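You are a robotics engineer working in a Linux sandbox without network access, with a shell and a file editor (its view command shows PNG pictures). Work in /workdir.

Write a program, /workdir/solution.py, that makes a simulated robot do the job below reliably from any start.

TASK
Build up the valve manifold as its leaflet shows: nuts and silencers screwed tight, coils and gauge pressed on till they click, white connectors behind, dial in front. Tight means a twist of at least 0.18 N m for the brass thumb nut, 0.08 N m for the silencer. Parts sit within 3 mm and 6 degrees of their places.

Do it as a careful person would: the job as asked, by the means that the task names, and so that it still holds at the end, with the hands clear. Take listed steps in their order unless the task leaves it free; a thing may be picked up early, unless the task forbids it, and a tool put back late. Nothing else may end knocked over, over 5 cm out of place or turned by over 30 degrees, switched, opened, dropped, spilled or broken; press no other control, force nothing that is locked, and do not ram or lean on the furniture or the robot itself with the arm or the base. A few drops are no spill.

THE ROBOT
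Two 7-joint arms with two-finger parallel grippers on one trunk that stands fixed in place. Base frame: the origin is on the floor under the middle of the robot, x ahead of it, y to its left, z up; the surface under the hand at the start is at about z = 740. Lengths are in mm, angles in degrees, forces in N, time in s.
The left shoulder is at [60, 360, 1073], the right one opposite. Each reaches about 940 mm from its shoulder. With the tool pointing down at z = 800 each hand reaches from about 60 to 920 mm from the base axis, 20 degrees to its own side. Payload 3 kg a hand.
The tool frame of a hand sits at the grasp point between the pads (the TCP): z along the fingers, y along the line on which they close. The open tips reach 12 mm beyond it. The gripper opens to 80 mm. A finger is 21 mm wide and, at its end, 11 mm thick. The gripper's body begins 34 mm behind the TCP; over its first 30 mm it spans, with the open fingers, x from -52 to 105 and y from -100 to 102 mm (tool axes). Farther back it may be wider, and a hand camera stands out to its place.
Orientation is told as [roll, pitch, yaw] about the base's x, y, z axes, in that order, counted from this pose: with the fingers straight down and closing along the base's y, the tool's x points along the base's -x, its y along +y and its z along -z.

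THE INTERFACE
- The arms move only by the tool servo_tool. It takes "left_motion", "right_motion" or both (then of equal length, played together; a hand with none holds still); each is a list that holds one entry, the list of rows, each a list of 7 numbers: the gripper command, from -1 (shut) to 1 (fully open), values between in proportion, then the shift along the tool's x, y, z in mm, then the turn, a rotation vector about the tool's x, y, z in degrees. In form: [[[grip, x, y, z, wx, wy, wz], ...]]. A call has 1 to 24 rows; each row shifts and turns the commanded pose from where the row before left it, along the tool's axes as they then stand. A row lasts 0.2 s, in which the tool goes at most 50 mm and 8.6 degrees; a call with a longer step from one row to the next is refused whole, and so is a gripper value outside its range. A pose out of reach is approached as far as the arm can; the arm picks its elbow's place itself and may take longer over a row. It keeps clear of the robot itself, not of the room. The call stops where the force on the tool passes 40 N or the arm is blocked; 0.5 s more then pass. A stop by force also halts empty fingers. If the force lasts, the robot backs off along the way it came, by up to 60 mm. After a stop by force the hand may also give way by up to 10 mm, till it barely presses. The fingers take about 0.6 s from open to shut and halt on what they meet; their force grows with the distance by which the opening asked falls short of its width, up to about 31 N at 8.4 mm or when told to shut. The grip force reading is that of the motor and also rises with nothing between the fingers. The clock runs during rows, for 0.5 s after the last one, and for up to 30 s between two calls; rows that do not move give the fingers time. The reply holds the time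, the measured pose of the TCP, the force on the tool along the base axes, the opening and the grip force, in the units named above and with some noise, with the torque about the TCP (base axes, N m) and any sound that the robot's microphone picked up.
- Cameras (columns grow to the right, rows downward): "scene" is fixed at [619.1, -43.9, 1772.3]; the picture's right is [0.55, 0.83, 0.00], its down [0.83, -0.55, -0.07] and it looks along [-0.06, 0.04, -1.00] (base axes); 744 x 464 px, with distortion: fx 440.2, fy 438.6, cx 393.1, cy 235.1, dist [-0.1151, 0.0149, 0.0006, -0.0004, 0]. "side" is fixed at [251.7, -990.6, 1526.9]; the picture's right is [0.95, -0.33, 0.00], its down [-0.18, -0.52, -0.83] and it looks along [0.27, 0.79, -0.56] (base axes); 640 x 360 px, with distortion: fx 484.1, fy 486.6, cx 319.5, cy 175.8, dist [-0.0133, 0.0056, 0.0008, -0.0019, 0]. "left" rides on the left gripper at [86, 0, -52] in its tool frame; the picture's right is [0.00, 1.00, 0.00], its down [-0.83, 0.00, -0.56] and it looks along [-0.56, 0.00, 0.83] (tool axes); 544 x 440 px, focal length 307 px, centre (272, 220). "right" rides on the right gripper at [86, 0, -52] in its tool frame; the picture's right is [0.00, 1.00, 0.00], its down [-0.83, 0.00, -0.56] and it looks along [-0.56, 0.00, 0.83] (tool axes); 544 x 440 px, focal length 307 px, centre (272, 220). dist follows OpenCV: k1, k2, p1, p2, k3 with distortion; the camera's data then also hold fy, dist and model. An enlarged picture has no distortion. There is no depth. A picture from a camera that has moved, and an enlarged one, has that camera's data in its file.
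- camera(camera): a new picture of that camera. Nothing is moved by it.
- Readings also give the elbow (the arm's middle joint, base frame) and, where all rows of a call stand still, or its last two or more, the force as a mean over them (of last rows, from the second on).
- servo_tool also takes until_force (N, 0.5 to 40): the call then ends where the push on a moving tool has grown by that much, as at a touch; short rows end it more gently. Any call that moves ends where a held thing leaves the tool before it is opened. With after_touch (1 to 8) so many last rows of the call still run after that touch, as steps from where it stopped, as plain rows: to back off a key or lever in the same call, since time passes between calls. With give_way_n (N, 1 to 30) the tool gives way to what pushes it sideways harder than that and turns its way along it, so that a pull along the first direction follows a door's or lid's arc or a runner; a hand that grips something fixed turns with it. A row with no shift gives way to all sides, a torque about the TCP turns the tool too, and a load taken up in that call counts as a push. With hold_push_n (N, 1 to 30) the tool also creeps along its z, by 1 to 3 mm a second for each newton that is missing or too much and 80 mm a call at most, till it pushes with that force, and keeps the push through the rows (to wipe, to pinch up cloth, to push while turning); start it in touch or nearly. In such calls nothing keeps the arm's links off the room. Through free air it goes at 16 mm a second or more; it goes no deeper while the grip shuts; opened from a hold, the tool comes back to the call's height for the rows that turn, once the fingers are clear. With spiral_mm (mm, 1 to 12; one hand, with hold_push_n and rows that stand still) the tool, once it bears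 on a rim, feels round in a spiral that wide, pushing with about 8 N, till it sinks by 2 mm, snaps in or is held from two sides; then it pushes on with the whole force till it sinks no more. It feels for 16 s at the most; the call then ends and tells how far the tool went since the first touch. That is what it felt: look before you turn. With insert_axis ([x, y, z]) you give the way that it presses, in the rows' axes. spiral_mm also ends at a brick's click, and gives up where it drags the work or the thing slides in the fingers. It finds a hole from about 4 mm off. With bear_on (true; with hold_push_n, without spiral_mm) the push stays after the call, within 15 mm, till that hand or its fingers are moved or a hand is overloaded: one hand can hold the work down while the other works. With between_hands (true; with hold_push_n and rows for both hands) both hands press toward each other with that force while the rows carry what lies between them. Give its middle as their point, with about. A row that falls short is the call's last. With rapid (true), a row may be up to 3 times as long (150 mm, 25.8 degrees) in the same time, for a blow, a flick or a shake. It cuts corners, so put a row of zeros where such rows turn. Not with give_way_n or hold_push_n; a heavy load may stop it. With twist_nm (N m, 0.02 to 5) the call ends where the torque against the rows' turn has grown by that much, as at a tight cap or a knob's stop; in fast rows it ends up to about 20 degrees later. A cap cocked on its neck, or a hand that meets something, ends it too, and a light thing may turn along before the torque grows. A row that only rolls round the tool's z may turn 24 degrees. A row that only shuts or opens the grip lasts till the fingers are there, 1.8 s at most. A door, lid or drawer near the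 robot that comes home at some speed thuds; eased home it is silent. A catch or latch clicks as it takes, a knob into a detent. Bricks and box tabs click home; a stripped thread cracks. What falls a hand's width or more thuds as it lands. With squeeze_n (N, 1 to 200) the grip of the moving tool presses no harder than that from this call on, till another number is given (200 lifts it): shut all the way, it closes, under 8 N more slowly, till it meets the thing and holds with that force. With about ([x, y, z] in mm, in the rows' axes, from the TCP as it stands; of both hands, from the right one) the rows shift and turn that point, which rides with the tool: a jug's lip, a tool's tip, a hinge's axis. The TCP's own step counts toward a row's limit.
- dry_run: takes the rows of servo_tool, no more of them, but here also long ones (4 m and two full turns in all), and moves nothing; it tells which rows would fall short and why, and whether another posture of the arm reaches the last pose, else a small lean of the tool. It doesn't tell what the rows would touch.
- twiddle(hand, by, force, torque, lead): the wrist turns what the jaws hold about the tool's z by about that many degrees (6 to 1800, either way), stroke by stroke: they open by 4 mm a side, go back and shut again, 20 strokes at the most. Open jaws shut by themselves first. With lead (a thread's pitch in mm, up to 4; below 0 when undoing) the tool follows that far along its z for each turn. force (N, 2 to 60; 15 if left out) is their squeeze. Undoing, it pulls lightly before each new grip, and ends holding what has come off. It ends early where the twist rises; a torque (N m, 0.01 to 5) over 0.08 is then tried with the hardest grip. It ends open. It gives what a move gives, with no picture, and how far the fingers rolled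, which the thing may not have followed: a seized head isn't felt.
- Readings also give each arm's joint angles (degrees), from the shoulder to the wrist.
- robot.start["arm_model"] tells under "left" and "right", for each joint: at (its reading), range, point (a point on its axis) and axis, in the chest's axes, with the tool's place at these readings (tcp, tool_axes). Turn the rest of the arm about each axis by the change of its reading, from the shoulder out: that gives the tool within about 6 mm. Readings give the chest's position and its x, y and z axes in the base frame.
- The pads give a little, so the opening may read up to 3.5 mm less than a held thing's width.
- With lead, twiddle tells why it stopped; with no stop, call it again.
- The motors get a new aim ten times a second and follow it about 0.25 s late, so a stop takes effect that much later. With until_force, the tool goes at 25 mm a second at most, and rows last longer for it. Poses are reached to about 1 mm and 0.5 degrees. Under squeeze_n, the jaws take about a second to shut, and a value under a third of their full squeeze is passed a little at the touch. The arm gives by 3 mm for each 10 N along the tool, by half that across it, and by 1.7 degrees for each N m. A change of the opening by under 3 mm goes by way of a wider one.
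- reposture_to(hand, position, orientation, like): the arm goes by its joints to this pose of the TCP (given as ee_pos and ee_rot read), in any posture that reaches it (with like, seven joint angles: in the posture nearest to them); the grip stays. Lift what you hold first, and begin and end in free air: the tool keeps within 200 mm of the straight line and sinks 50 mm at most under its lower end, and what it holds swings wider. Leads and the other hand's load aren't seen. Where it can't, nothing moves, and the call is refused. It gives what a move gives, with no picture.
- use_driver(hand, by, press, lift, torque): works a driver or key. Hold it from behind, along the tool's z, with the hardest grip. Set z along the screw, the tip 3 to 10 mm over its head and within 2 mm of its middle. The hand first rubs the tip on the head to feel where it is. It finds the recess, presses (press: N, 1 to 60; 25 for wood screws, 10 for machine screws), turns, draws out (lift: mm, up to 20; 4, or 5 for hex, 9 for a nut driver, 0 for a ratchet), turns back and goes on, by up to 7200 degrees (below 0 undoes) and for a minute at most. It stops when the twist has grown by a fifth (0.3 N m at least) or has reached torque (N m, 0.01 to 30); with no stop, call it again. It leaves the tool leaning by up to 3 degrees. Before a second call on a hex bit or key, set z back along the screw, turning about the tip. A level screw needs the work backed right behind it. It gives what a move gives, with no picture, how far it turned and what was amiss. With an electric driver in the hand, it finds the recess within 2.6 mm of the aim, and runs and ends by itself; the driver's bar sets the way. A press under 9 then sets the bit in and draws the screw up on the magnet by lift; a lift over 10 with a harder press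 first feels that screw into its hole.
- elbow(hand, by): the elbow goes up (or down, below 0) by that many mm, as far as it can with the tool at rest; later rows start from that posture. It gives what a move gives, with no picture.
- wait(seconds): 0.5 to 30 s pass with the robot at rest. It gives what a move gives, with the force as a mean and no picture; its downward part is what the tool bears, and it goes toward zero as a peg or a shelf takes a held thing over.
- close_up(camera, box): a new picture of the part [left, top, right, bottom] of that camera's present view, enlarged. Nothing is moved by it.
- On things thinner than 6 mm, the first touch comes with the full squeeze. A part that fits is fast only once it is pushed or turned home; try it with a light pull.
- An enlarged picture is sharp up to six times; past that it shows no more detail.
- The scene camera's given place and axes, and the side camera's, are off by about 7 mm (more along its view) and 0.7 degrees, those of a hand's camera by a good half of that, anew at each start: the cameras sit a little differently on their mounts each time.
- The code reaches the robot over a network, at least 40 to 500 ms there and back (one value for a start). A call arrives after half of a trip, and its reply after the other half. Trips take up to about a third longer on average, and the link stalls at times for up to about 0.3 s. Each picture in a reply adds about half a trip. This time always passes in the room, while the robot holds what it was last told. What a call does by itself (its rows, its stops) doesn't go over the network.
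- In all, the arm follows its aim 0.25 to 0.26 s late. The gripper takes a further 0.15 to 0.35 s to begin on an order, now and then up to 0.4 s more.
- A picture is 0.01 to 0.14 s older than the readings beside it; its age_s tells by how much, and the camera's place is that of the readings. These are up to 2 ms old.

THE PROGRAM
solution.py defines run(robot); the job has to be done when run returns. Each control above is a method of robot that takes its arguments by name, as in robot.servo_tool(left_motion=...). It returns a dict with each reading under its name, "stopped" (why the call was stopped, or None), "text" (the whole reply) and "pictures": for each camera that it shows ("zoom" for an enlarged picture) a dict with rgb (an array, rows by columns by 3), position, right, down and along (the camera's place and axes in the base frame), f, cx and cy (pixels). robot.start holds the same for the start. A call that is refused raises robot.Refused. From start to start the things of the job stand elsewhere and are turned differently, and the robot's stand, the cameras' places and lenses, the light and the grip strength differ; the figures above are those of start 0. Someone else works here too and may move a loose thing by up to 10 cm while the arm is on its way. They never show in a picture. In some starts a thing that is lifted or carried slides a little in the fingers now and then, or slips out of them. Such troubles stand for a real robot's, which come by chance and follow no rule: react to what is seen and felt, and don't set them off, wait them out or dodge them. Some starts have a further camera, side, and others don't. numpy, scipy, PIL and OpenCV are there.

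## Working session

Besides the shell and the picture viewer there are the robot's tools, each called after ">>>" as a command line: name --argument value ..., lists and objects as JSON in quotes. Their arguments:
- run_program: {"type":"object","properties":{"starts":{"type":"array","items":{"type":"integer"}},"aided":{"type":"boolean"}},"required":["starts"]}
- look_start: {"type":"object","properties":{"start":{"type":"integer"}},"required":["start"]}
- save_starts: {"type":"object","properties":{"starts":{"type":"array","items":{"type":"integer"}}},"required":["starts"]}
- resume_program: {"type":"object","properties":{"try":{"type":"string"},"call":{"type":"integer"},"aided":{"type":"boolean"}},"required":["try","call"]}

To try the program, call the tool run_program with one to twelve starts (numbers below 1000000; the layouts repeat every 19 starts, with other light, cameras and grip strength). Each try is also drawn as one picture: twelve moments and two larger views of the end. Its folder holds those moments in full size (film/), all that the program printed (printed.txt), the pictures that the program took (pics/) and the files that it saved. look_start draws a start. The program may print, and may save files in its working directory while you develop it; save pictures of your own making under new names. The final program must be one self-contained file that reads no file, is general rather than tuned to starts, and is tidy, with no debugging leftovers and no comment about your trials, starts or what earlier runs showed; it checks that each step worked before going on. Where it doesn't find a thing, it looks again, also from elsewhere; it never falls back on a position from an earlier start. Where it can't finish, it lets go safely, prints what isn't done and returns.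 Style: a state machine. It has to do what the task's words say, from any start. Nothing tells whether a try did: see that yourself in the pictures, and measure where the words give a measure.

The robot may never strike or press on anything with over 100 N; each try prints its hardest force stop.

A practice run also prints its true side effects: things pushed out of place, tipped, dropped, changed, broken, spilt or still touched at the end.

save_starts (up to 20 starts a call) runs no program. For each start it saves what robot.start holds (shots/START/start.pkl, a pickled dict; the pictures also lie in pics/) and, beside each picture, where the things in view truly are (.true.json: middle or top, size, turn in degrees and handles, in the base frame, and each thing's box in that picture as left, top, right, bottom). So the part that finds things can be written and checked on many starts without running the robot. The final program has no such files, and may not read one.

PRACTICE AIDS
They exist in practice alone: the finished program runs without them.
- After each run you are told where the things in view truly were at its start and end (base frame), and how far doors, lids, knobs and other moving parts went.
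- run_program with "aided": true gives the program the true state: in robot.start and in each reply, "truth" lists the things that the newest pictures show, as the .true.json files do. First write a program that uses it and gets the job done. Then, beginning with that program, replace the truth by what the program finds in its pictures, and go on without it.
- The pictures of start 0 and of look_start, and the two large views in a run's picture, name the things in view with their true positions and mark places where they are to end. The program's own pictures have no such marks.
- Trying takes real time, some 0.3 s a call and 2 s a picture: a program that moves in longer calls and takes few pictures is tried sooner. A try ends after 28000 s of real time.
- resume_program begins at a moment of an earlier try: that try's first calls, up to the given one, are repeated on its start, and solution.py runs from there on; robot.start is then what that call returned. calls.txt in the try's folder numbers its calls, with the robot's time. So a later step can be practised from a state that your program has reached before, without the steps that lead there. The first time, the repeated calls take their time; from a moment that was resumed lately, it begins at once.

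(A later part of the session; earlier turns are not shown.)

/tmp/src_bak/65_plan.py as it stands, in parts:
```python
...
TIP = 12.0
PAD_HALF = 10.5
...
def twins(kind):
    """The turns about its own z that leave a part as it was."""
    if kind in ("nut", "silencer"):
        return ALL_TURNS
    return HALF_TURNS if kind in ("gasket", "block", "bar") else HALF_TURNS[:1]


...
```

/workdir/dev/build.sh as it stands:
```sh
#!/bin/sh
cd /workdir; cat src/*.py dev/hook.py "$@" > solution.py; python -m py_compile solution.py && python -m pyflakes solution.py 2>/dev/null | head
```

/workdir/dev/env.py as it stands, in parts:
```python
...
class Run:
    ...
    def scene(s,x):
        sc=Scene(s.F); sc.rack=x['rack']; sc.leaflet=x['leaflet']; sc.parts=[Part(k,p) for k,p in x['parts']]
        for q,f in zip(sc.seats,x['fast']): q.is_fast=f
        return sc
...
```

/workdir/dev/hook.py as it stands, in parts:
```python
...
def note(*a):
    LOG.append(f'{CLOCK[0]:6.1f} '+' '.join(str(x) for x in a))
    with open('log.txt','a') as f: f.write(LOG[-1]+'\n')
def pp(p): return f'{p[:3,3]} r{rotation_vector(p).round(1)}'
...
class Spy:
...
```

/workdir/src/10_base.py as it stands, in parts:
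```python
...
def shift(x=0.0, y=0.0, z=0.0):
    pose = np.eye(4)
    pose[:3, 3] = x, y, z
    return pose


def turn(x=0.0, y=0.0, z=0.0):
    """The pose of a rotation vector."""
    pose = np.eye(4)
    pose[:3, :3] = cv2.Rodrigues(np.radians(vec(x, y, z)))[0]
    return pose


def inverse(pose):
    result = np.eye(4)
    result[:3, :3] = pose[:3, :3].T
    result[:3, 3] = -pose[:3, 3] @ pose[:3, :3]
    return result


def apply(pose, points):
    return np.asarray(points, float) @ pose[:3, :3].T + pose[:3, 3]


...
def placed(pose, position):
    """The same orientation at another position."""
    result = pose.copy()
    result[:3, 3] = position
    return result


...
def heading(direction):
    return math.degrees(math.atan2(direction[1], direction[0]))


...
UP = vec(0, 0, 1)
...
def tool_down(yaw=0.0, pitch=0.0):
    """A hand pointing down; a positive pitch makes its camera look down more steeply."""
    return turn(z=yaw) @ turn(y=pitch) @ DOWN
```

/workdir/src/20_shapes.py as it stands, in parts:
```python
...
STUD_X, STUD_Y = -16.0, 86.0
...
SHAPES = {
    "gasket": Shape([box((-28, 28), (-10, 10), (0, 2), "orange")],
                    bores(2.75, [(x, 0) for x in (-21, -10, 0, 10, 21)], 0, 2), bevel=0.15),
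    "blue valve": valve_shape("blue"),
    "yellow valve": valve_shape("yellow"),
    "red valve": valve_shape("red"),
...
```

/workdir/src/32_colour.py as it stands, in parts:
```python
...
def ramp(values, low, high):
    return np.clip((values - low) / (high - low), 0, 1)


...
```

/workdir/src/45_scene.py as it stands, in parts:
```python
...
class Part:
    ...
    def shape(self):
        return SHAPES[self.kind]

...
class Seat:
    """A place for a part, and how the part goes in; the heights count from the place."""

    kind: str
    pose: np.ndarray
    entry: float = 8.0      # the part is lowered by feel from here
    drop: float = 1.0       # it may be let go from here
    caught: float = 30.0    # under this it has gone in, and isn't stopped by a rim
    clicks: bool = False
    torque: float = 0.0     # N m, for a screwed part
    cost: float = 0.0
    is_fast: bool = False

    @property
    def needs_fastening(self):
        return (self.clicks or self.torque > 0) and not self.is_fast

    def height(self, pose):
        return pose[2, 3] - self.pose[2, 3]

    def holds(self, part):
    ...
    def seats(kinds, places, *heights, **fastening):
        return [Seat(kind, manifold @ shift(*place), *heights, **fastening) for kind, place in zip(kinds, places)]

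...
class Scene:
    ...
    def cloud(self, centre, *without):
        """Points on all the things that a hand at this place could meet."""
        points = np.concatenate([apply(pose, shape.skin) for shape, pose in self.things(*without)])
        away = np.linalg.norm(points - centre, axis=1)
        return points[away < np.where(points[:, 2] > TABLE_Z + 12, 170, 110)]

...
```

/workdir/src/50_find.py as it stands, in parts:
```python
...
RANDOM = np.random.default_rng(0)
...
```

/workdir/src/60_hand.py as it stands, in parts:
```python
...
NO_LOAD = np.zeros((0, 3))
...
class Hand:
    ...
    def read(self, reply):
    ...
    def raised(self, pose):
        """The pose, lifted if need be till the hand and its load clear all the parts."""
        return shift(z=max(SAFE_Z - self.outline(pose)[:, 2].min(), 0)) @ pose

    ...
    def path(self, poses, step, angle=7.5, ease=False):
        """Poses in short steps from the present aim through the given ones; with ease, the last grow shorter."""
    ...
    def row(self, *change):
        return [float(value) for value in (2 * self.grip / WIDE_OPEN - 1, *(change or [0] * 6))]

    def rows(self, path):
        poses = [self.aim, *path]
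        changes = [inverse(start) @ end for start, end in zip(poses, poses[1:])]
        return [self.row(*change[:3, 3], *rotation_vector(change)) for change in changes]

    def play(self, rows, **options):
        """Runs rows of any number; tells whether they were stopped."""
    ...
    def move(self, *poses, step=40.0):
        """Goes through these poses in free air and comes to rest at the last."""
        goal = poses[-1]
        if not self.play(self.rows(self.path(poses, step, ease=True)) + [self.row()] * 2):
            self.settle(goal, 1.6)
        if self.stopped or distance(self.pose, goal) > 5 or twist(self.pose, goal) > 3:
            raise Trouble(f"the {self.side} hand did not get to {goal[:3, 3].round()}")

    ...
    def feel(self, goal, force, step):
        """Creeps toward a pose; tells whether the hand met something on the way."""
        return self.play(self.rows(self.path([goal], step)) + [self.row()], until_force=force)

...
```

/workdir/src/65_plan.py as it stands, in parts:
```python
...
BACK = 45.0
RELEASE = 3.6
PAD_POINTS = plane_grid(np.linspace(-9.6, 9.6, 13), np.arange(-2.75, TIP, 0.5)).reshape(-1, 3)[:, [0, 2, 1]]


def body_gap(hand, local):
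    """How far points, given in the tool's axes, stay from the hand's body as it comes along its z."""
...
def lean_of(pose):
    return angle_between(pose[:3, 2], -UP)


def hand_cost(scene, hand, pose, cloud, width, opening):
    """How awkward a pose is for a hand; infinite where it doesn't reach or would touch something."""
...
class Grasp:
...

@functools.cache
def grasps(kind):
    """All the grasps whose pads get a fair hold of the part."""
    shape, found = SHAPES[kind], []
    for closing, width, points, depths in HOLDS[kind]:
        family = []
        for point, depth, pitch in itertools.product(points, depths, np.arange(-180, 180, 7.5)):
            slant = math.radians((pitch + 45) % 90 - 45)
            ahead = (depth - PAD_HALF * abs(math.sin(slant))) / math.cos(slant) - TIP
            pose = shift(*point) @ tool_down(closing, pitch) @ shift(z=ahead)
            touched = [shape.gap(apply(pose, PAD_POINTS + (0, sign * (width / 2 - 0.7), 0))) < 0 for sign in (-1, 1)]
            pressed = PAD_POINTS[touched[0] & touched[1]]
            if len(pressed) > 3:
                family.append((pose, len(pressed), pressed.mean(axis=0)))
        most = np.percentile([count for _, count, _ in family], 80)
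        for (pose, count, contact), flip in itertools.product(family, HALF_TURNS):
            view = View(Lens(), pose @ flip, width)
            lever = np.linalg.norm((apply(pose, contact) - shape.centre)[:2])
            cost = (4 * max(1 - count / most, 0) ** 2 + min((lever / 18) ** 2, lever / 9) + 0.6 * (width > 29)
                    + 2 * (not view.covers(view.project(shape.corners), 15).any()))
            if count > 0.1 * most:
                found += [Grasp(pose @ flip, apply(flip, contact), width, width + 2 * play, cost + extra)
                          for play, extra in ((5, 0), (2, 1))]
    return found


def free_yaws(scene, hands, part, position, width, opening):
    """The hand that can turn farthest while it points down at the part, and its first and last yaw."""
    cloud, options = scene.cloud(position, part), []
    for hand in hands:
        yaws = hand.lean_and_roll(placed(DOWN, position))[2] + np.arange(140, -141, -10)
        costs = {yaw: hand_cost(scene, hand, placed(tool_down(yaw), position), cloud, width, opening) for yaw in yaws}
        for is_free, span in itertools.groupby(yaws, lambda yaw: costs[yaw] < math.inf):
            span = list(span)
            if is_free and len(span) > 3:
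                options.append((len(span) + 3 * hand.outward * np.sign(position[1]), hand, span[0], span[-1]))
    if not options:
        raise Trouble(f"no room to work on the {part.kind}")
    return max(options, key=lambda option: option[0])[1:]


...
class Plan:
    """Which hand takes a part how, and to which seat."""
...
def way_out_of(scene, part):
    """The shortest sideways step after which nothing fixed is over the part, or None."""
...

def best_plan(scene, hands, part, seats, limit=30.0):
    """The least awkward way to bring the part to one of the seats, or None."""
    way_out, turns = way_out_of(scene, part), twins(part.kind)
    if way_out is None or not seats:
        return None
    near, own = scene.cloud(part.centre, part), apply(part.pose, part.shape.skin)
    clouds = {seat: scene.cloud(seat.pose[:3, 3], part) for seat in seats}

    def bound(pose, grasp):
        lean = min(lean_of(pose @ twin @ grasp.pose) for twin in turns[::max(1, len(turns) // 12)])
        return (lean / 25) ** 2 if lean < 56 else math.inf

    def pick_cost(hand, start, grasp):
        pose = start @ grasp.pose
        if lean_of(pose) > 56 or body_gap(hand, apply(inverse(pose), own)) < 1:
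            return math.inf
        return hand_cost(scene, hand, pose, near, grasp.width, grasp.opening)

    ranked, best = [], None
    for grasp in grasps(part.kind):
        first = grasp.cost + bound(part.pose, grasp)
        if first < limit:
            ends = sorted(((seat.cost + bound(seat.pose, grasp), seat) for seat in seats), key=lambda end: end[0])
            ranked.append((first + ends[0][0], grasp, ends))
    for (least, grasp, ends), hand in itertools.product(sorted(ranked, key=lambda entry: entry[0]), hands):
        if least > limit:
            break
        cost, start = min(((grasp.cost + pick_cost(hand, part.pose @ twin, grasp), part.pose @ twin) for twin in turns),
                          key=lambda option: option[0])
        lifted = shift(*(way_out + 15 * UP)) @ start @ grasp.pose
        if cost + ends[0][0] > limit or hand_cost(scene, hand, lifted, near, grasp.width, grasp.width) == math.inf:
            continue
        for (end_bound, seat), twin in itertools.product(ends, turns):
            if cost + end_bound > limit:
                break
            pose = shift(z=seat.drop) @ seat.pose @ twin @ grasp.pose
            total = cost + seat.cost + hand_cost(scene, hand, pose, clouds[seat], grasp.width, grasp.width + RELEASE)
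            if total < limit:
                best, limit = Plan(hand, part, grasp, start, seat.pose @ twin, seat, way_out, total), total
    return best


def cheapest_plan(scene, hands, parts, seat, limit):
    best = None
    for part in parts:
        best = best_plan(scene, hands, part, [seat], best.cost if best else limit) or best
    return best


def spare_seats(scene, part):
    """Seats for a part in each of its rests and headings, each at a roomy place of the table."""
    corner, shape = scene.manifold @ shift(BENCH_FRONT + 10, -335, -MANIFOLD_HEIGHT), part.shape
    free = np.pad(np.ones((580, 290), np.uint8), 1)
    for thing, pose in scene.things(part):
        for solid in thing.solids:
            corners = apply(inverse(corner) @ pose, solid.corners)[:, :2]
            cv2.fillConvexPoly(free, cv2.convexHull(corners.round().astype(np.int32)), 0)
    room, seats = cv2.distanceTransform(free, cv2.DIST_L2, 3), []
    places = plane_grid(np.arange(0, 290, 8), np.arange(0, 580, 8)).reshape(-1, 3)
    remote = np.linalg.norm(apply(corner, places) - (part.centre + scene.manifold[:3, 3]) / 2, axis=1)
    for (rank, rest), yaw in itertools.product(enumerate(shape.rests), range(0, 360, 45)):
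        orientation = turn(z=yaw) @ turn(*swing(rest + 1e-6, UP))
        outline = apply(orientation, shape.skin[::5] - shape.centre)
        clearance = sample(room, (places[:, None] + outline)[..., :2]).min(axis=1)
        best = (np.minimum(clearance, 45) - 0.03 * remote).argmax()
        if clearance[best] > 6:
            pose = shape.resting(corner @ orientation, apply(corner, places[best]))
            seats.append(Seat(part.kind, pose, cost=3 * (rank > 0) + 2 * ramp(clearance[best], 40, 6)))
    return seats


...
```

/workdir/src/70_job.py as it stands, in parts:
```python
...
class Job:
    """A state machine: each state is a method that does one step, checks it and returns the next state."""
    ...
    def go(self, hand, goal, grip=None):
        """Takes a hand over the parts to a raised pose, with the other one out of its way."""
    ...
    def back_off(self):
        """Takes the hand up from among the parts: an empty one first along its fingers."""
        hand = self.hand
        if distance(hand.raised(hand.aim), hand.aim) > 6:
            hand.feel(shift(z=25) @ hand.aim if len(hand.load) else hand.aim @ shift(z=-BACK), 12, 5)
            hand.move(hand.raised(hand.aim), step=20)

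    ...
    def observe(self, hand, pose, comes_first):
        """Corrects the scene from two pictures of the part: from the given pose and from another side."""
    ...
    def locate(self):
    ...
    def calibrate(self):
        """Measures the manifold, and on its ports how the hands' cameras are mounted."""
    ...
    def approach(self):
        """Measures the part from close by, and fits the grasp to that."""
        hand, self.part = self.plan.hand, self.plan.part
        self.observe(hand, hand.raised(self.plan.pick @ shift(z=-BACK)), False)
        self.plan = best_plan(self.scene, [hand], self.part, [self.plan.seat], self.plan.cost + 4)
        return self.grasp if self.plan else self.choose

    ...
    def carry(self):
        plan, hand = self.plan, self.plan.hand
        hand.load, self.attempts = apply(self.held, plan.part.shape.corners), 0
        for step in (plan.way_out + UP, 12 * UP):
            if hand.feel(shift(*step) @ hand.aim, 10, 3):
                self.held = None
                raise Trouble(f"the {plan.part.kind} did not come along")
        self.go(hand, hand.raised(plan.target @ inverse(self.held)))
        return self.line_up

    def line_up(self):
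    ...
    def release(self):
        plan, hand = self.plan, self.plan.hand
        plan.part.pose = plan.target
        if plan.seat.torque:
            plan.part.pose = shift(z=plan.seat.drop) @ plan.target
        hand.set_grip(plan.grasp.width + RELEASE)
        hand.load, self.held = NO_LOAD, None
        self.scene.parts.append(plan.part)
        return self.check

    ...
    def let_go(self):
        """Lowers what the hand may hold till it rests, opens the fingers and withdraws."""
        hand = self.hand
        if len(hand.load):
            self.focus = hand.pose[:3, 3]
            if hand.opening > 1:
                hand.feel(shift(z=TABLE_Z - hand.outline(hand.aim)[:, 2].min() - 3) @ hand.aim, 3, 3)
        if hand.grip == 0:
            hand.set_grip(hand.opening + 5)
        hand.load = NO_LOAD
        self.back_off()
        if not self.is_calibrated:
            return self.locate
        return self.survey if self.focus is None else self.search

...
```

View /tmp/a.png

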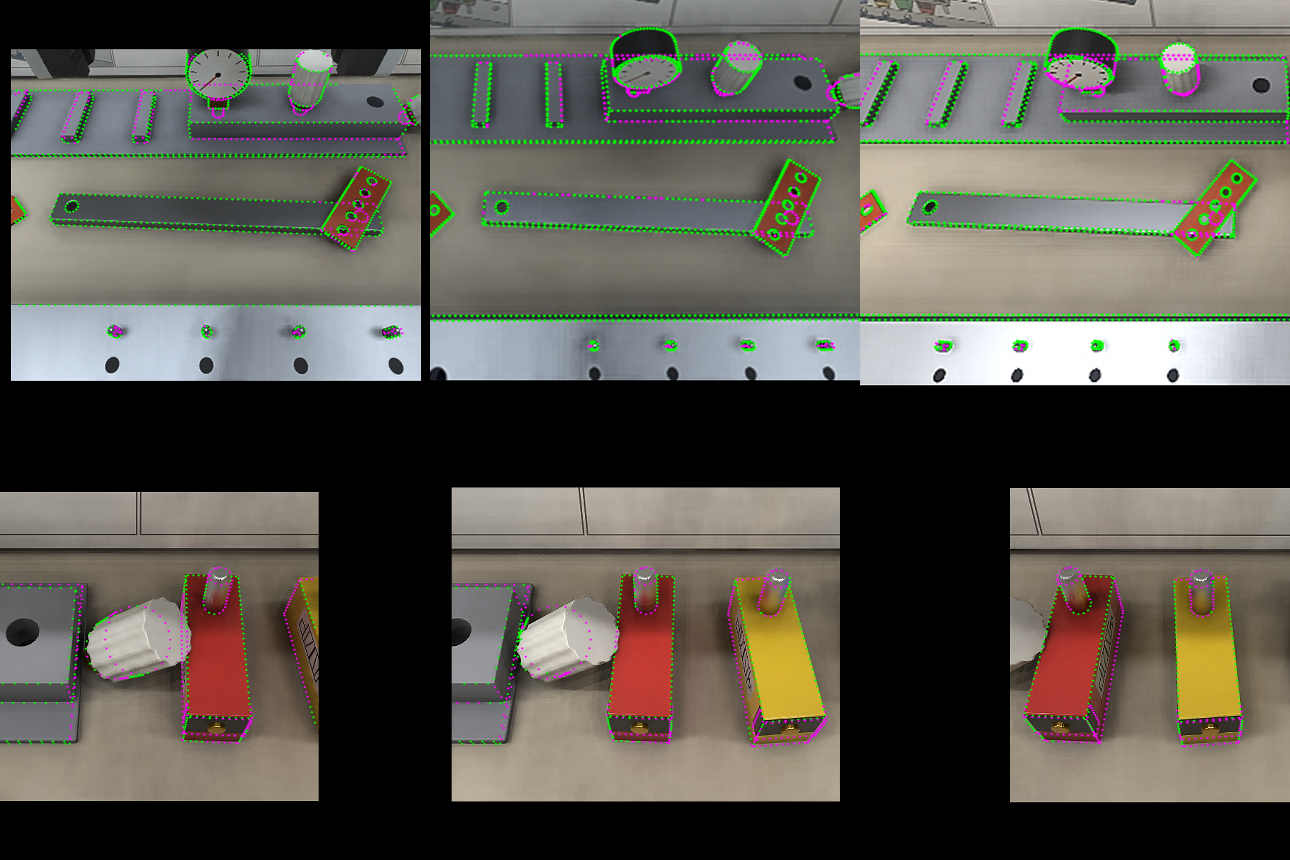

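```bash
cd /workdir && grep -h "bar " runs/*/log.txt | cut -c1-200 | head -50; grep -l "bar " runs/*/log.txt
```

```text
8bar fit d [-0.48  0.26 -0.76] r[-0.25  0.49  0.65] (0.4494610120037651, 1.0)
8bar left cost 9.6 G [ 0.   76.35 14.27] r[ 123.4  -123.4     8.09] 18
8bar touch False [ 3.7  -2.83 -1.32] r[ 0.11  0.1  -0.05]
8bar grip 17.1 29.8 [ 0.  -0.8  0.5] []
8bar lift 17.1 30.1 [-0.7 -0.4 -0.1] []
8bar inhand [ 0.27  1.51 -1.33] r[ 0.43 -0.02  0.26] (0.6333642881829575, 0.4068965517241379)
8bar insert False [-0.84  0.35  0.56] r[ 0.03 -0.22  0.07] [-1.6  0.2 -0.5] []
STATE 8bar 257
8bar open 21.3 [ 0.1 -0.1 -0.1] []
8bar PLACED [ 1.19  0.37 -0.05] r[   1.43    0.15 -179.93] (0.3995977269507776, 1.0)
runs/017_start38/log.txt
```

```bash
cd /workdir && python - <<'E'
def sub(f,a,b):
    s=open(f).read(); assert s.count(a)==1,(f,a); open(f,'w').write(s.replace(a,b))
f='src/65_plan.py'
sub(f,"most = np.percentile([count for _, count, _ in family], 80)","most = np.percentile([count for _, count, _ in family], 90)")
sub(f,"min((lever / 18) ** 2, lever / 9) + 0.6 * (width > 29)","min((lever / 18) ** 2, lever / 14) + 0.9 * (width > 29)")
sub(f,'''def free_yaws(''','''@functools.cache
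def rough_grasps(kind):
    """These and more that are askew to the part, which turns into line as the fingers shut."""
    skin, found = SHAPES[kind].skin, list(grasps(kind))
    upright = [grasp for grasp in found if lean_of(grasp.pose) < 46 and grasp.cost < 4]
    for grasp in RANDOM.choice(upright, 9000):
        roll, yaw, depth = RANDOM.uniform(-1, 1, 3) * (18, 0.75 * heading((grasp.width, 2 * PAD_HALF)), 2)
        pose = grasp.pose @ shift(*grasp.contact) @ turn(z=yaw) @ turn(x=roll) @ shift(z=depth) @ shift(*-grasp.contact)
        local, side = apply(inverse(pose), skin), apply(inverse(grasp.pose), skin)[:, 1]
        between = (abs(local[:, 0]) < PAD_HALF) & (local[:, 2] < TIP - 0.8)
        if min((between & (sign * side > grasp.width / 2 - 0.5)).sum() for sign in (-1, 1)) > 3:
            opening = 2 * abs(local[abs(local[:, 0]) < PAD_HALF + 2, 1]).max() + 5
            found.append(Grasp(pose, grasp.contact, grasp.width, opening, grasp.cost + 2 + abs(yaw) / 15 + abs(roll) / 8))
    return found


def free_yaws(''')
s=open(f).read()
a=s.index('def best_plan('); b=s.index('def cheapest_plan')
s=s[:a]+'''def best_plan(scene, hands, part, seats, limit=30.0):
    """The least awkward way to bring the part to one of the seats, or None."""
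    way_out, turns = way_out_of(scene, part), twins(part.kind)
    if way_out is None or not seats:
        return None
    choices = rough_grasps(part.kind) if seats[0].is_spare else grasps(part.kind)
    axes = np.array([grasp.pose[:3, 2] for grasp in choices])
    near, own = scene.cloud(part.centre, part), apply(part.pose, part.shape.skin)
    clouds = [scene.cloud(seat.pose[:3, 3], part) for seat in seats]

    def lean_costs(pose):
        leans = np.degrees(np.arccos(np.max([-axes @ (pose @ twin)[2, :3] for twin in turns], axis=0).clip(-1, 1)))
        return np.where(leans < MOST_LEAN, (leans / 25) ** 2, math.inf)

    def pick_cost(hand, start, grasp):
        pose = start @ grasp.pose
        if lean_of(pose) > MOST_LEAN or body_gap(hand, apply(inverse(pose), own)) < 1:
            return math.inf
        return grasp.cost + hand_cost(scene, hand, pose, near, grasp.width, grasp.opening)

    end_bounds = np.transpose([seat.cost + lean_costs(seat.pose) for seat in seats])
    bounds = lean_costs(part.pose) + end_bounds.min(axis=1) + [grasp.cost for grasp in choices]
    best = None
    for k, hand in itertools.product(np.argsort(bounds), hands):
        if bounds[k] > limit:
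            break
        grasp = choices[k]
        cost, start = min(((pick_cost(hand, part.pose @ twin, grasp), part.pose @ twin) for twin in turns),
                          key=lambda option: option[0])
        lifted = shift(*(way_out + 15 * UP)) @ start @ grasp.pose
        if cost + end_bounds[k].min() > limit or hand_cost(scene, hand, lifted, near, grasp.width, grasp.width) == math.inf:
            continue
        for j, twin in itertools.product(np.argsort(end_bounds[k]), turns):
            if cost + end_bounds[k, j] > limit:
                break
            seat = seats[j]
            pose = shift(z=seat.drop) @ seat.pose @ twin @ grasp.pose
            total = cost + seat.cost + hand_cost(scene, hand, pose, clouds[j], grasp.width, grasp.width + RELEASE)
            if total < limit:
                best, limit = Plan(hand, part, grasp, start, seat.pose @ twin, seat, way_out, total), total - 0.05
    return best


'''+s[b:]
s=s.replace("RELEASE = 3.6\n","RELEASE = 3.6\nMOST_LEAN = 56.0\n")
s=s.replace("seats.append(Seat(part.kind, pose, cost=3 * (rank > 0) + 2 * ramp(clearance[best], 40, 6)))","cost = 3 * (rank > 0) + 2 * ramp(clearance[best], 40, 6)\n            seats.append(Seat(part.kind, pose, entry=10, drop=4, caught=30, cost=cost, is_spare=True))")
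open(f,'w').write(s)
f='src/45_scene.py'
sub(f,'''    entry: float = 8.0      # the part is lowered by feel from here
    drop: float = 1.0       # it may be let go from here
    caught: float = 30.0    # under this it has gone in, and isn't stopped by a rim
''','''    entry: float            # the part is lowered by feel from here
    drop: float             # it may be let go from here
    caught: float           # under this it has gone in, and isn't stopped by a rim
''')
sub(f,'''    cost: float = 0.0
    is_fast''','''    cost: float = 0.0
    is_spare: bool = False
    is_fast''')
f='src/70_job.py'
sub(f,'''        self.go(hand, hand.raised(plan.target @ inverse(self.held)))
        return self.line_up
''','''        self.go(hand, hand.raised(plan.target @ inverse(self.held)))
        return self.let_go if plan.seat.is_spare else self.line_up
''')
sub(f,'''        hand.load = NO_LOAD
        self.back_off()''','''        hand.load, self.held = NO_LOAD, None
        self.back_off()''')
sub(f,'''        hand, self.part = self.plan.hand, self.plan.part
        self.observe(hand, hand.raised(self.plan.pick @ shift(z=-BACK)), False)
''','''        hand, self.part, known = self.plan.hand, self.plan.part, len(self.scene.parts)
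        self.observe(hand, hand.raised(self.plan.pick @ shift(z=-BACK)), False)
        if len(self.scene.parts) < known and self.setbacks[self.seat] < 2:
            return self.search
''')
E
(python dev/t_plan.py 5 7 > /tmp/p1.txt 2>&1 &  python dev/t_plan.py 14 > /tmp/p2.txt 2>&1; wait); cat /tmp/p1.txt /tmp/p2.txt
```

```text
5 gasket left cost 2.2 w 20 30 G [-0.  0. 12.] r[180.   0.   0.] lean 0 0   1 1 1 cpu 3.5 0.1
5 gasket right cost 2.7 w 20 30 G [24.42  0.   11.77] r[  -0.  -172.5   -0. ] lean 8 7   1 1 1 cpu 3.5 0.1
5 gasket left cost 3.5 w 56 66 G [ 0.    6.42 11.77] r[123.4 123.4  -8.1] lean 7 7   1 1 1 cpu 2.1 0.1
NO PLAN gasket
stock 17 42.13185119628906
7 gasket left cost 1.1 w 20 30 G [ 6.  0. 12.] r[  0. 180.   0.] lean 0 0   1 1 1 cpu 2.1 0.1
7 gasket left cost 1.3 w 20 30 G [ 7.42  0.   11.77] r[  -0.  -172.5   -0. ] lean 16 7   1 1 1 cpu 2.7 0.1
7 gasket right cost 3.0 w 20 30 G [19.42  0.   11.77] r[  -0.  -172.5   -0. ] lean 2 7   1 1 1 cpu 7.2 0.1
7 gasket left cost 6.6 w 20 30.059242174723384 G [ 6.09 -0.43 11.81] r[-176.7  -18.1    0.4] lean 6 2 ASIDE [ 74.   201.   -32.23] r[ 0. -0.  0.]  1 1 1 cpu 23.7 0.1
7 gasket right cost 1.3 w 20 30 G [ 6.  0. 12.] r[  0. 180.   0.] lean 0 0   1 1 1 cpu 0.6 0.1
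7 blue valve right cost 1.2 w 20 30 G [-0.  0. 24.] r[  0. 180.   0.] lean 0 0   1 1 1 cpu 1.9 0.1
7 yellow valve right cost 1.2 w 20 30 G [-4.   0.  27.5] r[  0. 180.   0.] lean 0 0   1 1 1 cpu 2.0 0.1
7 block right cost 0.6 w 20 30 G [-5.75  0.   25.27] r[  0.  172.5   0. ] lean 8 8   1 1 1 cpu 2.3 0.1
7 red valve right cost 4.5 w 20 30 G [10.17  0.   26.31] r[178.5   0.   23.5] lean 15 15   1 1 1 cpu 4.6 0.1
NO PLAN bar
14 gasket left cost 2.0 w 20 30 G [ 6.  0. 12.] r[  0. 180.   0.] lean 0 0   1 1 1 cpu 2.4 0.1
14 gasket left cost 2.1 w 56 66 G [-0.  5. 12.] r[-127.3  127.3    0. ] lean 0 0   1 1 1 cpu 1.0 0.1
14 bar right cost 3.0 w 18 28 G [-0.   -1.35 14.27] r[-123.4  123.4    8.1] lean 8 7 ASIDE [  18.   -279.    -32.51] r[ 0.  0. 90.]  1 1 1 cpu 5.1 0.2
14 gasket left cost 1.3 w 56 66 G [-0. -0. 12.] r[-127.3  127.3    0. ] lean 0 0   1 1 1 cpu 0.9 0.1
NO PLAN gasket
```

```bash
cd /workdir && for f in e1 e2 e3 e4 e6 m1 m2 m3 m5; do echo "## $f"; head -c 700 dev/$f.py; echo; done | cut -c1-200 | head -120
```

```text
## e1
def run(robot):
    R=Arm(robot,'right'); L=Arm(robot,'left')
    t=time.time()
    rep=R.look([870,0,860],380,rpy(0,-25,0))
    print(rep['text']); print(rep.keys(), list(rep['pictures']), time.time()-t)
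    pic=robot.camera(camera='right')['pictures']['right']
    for y in (150,50,-50,-150):
        for P in ([880,y,910],[840,y,800]):
            z=zoom(robot,'right',pic,P,4)
    print({k:(v.shape if k=='rgb' else v) for k,v in z.items()})
    rep=R.look([740,-200,760],260,rpy(0,0,0))
    pic=robot.camera(camera='right')['pictures']['right']
    for P in ([765,-159,761],[797,-240,761],[700,-211,752],[647,-240,747],[780,-70,773],[780,10,773]):
        zoom(robot,'right',pic,P,4)
    rep=R.l
## e2
def run(robot):
    R=Arm(robot,'right'); L=Arm(robot,'left')
    L.go([500,380,1080])
    T=np.array([618,0,768.])
    for o,d in (((0,10,0),200),((0,10,55),200),((0,10,-55),200),((0,32,0),170),((0,-20,0),220),((20,5,20),200),((-20,5,-20),200),((0,5,90),220),((0,5,-90),220)):
        Rt=rpy(*o); along=Rt@np.array([-.563,0,.8264]); want=T-along*d-Rt@np.array([86,0,-52.])
        rep=R.look(T,d,Rt)
        print(o,np.round(R.p-want,1),rep['right_ee_rot'],rep['right_joint angles'],rep.get("right joints allow a turn about the tool's z of"))
        pic=robot.camera(camera='right')['pictures']['right']
        print(np.round(R.R.T@(pic['position']-R.p),2), np.round(R.R.T@pic['along'],4))
       
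## e3
def run(robot):
    R=Arm(robot,'right'); L=Arm(robot,'left')
    L.go([500,380,1080])
    T=np.array([610,3,772.])
    for k,(o,d) in enumerate((((0,10),200),((55,10),200),((-55,10),200),((0,32),170),((0,-10),220),((90,10),200),((150,0),200),((30,25,20),170))):
        Rt=ty(*o); along=Rt@np.array([-.563,0,.8264]); want=T-along*d-Rt@np.array([86,0,-52.])
        rep=R.look(T,d,Rt,settle=0)
        print(o,R.p-want,logr(R.R@Rt.T),rep['right_joint angles'])
        for i in range(2):
            R.send([[1,0,0,0,0,0,0]]); print('   ',R.p-want,logr(R.R@Rt.T))
        if k<1:
            for i in range(5):
                R.go(want,Rt); print('  fix ',R.p-want,logr(R.R@Rt.T))
            for d 
## e4
def run(robot):
    R=Arm(robot,'right'); L=Arm(robot,'left'); log=[]
    def snap(A,T,k,tag):
        a=dict(A.rep); z=A.zoom(T,k); rep=A.send([[A.g,0,0,0,0,0,0]])
        log.append((tag,A.side,{k:v for k,v in a.items() if k.startswith(A.side)},z,{k:v for k,v in rep.items() if k.startswith(A.side)}))
    T=np.array([610,3,772.])
    for A,B,s in ((R,L,1),(L,R,-1)):
        B.go([450,s*400,1080],ty(0))
        for o,d,off in (((0,10),200,(0,0,0)),((0,10),200,(0,90,0)),((0,10),200,(0,-90,0)),((0,28),170,(0,0,0)),((0,-10),200,(-60,0,0)),((-50,10),200,(0,0,0)),((70,10),200,(0,0,0)),((140,0),200,(0,0,0)
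            A.look(T+off+[0,0,70*(d<150)],d,ty(o[0]*s,o[1]),settle=3)
## e6
np.set_printoptions(precision=1,suppress=True,linewidth=200)
LOG=open('log.txt','w')
def run(robot):
    hands=[Hand(robot,s) for s in ('right','left')]
    def mv(h,p,step=40):
        a=h.aim.copy(); rows=h.rows([p],h.grip,step); h.play(rows); h.aim=p
        out=[]
        for i in range(4):
            out.append(f'{(h.pose-p)[:3,3]} {twist(h.pose,p):.1f}')
            if i<3: h.play(h.still(2))
        print(h.side,p[:3,3],len(rows),out,[l for l in h.text.split('\n') if 'joint a' in l and h.side in l][0][-45:],file=LOG,flush=True)
    mv(hands[1],placed(tool_down(),vec(430,400,1020)))
    h=hands[0]
    mv(h,placed(tool_down(0,12),vec(540,-60,1000)))
    for p,y,pt in (((602,-74,879),0,
## m1
def run(robot):
    hands,frame=calibrate(robot); R,L=hands
    T={tuple(int(x) for x in t['centre'][:2]):truepose(t) for t in robot.start['truth']}
    try:
      for key,y in (((698,265),18),((566,214),54)):
        h=L; k,P=T[key]; s=SHAPES[k]
        if P[0,0]<0: P=P@turn(z=180)
        P=locate(h,k,P,tool_down(heading(P[:3,0])),f'g{y}')
        g=placed(tool_down(heading(P[:3,0])),P[:3,3]+vec(0,0,12))
        h.move(shift(z=6)@g,grip=32); note('before settle',pp(inverse(shift(z=6)@g)@h.pose)); h.settle(shift(z=6)@g); note('settled',pp(inverse(shift(z=6)@g)@h.pose))
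        note('touch',h.feel(shift(z=-8)@g,2.5),pp(inverse(g)@h.pose),h.pose[2,3],h.force,extra(h))
        h.play(h.still(2
## m2
def run(robot):
    robot=Count(robot)
    hands,frame=calibrate(robot); R,L=hands
    T={tuple(int(x) for x in t['centre'][:2]):truepose(t) for t in robot.start['truth']}
    try:
      h=L
      for key,y in (((698,265),18),((566,214),54),((704,112),-18),((546,146),-54)):
        k,P=T[key]; n=f'g{y}'
        if P[0,0]<0: P=P@turn(z=180)
        P=locate(h,k,P,tool_down(heading(P[:3,0])),n)
        H=pick(h,k,P,shift(-8 if y==-54 else 0,0,10 if y==-18 else 12)@DOWN,30,n,0 if y==-18 else 3)
        put(h,k,H,frame@shift(0,y,0),12,n); h.set_grip(24); check(h,k,frame@shift(0,y,0),n,frame)
      h.move(park(h)); h=R; state(hands,frame,'gaskets')
      for key,y in (((799,-282),54),((797,-227),
## m3
def run(robot):
    side='right'
    h=Hand(robot,side); o=Hand(robot,'left'); o.move(park(o))
    S=vec(594.05,-84,817)
    for yaw,pts in ((0,[(-36,0),(-44,0),(-52,0),(-58,0),(-36,30),(-44,30),(-52,30),(-36,90),(-44,90),(-52,90)]),(180,[(36,0),(44,0),(52,0),(65,0),(80,0),(100,0),(112,0),(80,25),(44,30),(52,30),(60,30)
        out=[]
        for x,y in pts:
            O=tool_down(yaw); P=placed(O,S-apply(O,(x,y,0)))
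            try: h.move(placed(h.aim,(*h.aim[:2,3],max(h.aim[2,3],840))),shift(z=23)@P,shift(z=-10)@P,grip=0)
            except Trouble as e: out.append('X'); continue
            t=h.feel(shift(z=-56)@P,2,3); out.append(f'({x},{y}):{S[2]-h.pose[2,3
## m5
def run(robot):
    hands=[Hand(robot,s) for s in ('right','left')]
    hands[1].move(park(hands[1]))
    h=hands[0]; h.move(placed(tool_down(0,12),vec(540,-60,1000)))
    for o,p in ((25,(639,-78,876)),(25,(639,92,876)),(28,(649,3,835)),(-15,(610,3,826)),(25,(639,-78,876)),(25,(639,92,876)),(28,(649,3,835))):
        g=placed(tool_down(0,o),vec(*p))
        try: h.move(g)
        except Trouble as e: note('TROUBLE',extra(h))
        for i in range(3):
```

```bash
cd /workdir && cat > dev/x1.py <<'E'
_run=run
def run(robot):
    if abs(robot.start['left_ee_pos'][0]-584.1)>.3: return _run(robot)
    j=Job(Spy(robot)); JOB[0]=j; j.locate(); j.calibrate(); F=j.scene.manifold; h=j.hands[0]
    note('reach test'); j.go(h,placed(tool_down(),(600,-300,1000)))
    h.play([h.row(0,0,0,0,0,0)]+h.rows(h.path([placed(tool_down(0,0),(600,-300,1400))],40))); note(pp(h.pose),pp(h.aim))
    a=h.pose.copy(); h.play([h.row(0,0,20,0,0,0)]*2+[h.row()]*3); note('after 40 down',pp(h.pose),pp(h.aim))
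    h.aim=h.pose.copy(); h.move(placed(tool_down(),(600,-200,1000)))
    # finger profile against the manifold's back edge
    for opening in (0,30):
        out=[]
        for depth in (2,5,8,11,14,17,20,23,26,29):
            P=F@placed(tool_down(90),(32+opening/2+30,-120,TIP-depth))
            if depth==2: j.go(h,h.raised(P),opening)
            h.move(P,step=10)
            t=h.feel(shift(-24)@P,2.5,1.0); q=apply(inverse(F),h.pose[:3,3]); out.append((round(TIP-q[2],1),round(q[0]-32-h.opening/2,1),t))
            h.move(P,step=10)
        note('PROFILE',opening,out); j.back_off()
    S=apply(F,(STUD_X,-STUD_Y,45))
    for yaw,pts in ((90,[(0,y) for y in (30,40,55,70,80,88,94,99,103)]),(270-360*0,[(0,y) for y in (-40,-55,-70,-88,-99)]),(90,[(x,y) for x in (-14,-22,-28) for y in (55,80,94)])):
        out=[]
        for x,y in pts:
            O=tool_down(90 if yaw==90 else -80); P=placed(O,S-apply(O,(x,y,0)))
            try: j.go(h,h.raised(P),20); h.move(shift(z=-10)@P,step=10)
            except Trouble as e: out.append('X'); continue
            t=h.feel(shift(z=-56)@P,2,3); out.append(f'({x},{y}):{S[2]-h.pose[2,3]:.1f}{"" if t else "-"}')
        note('BODY',yaw,out)
    j.back_off()
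E
dev/build.sh dev/x1.py
```

```text
(no output)
```

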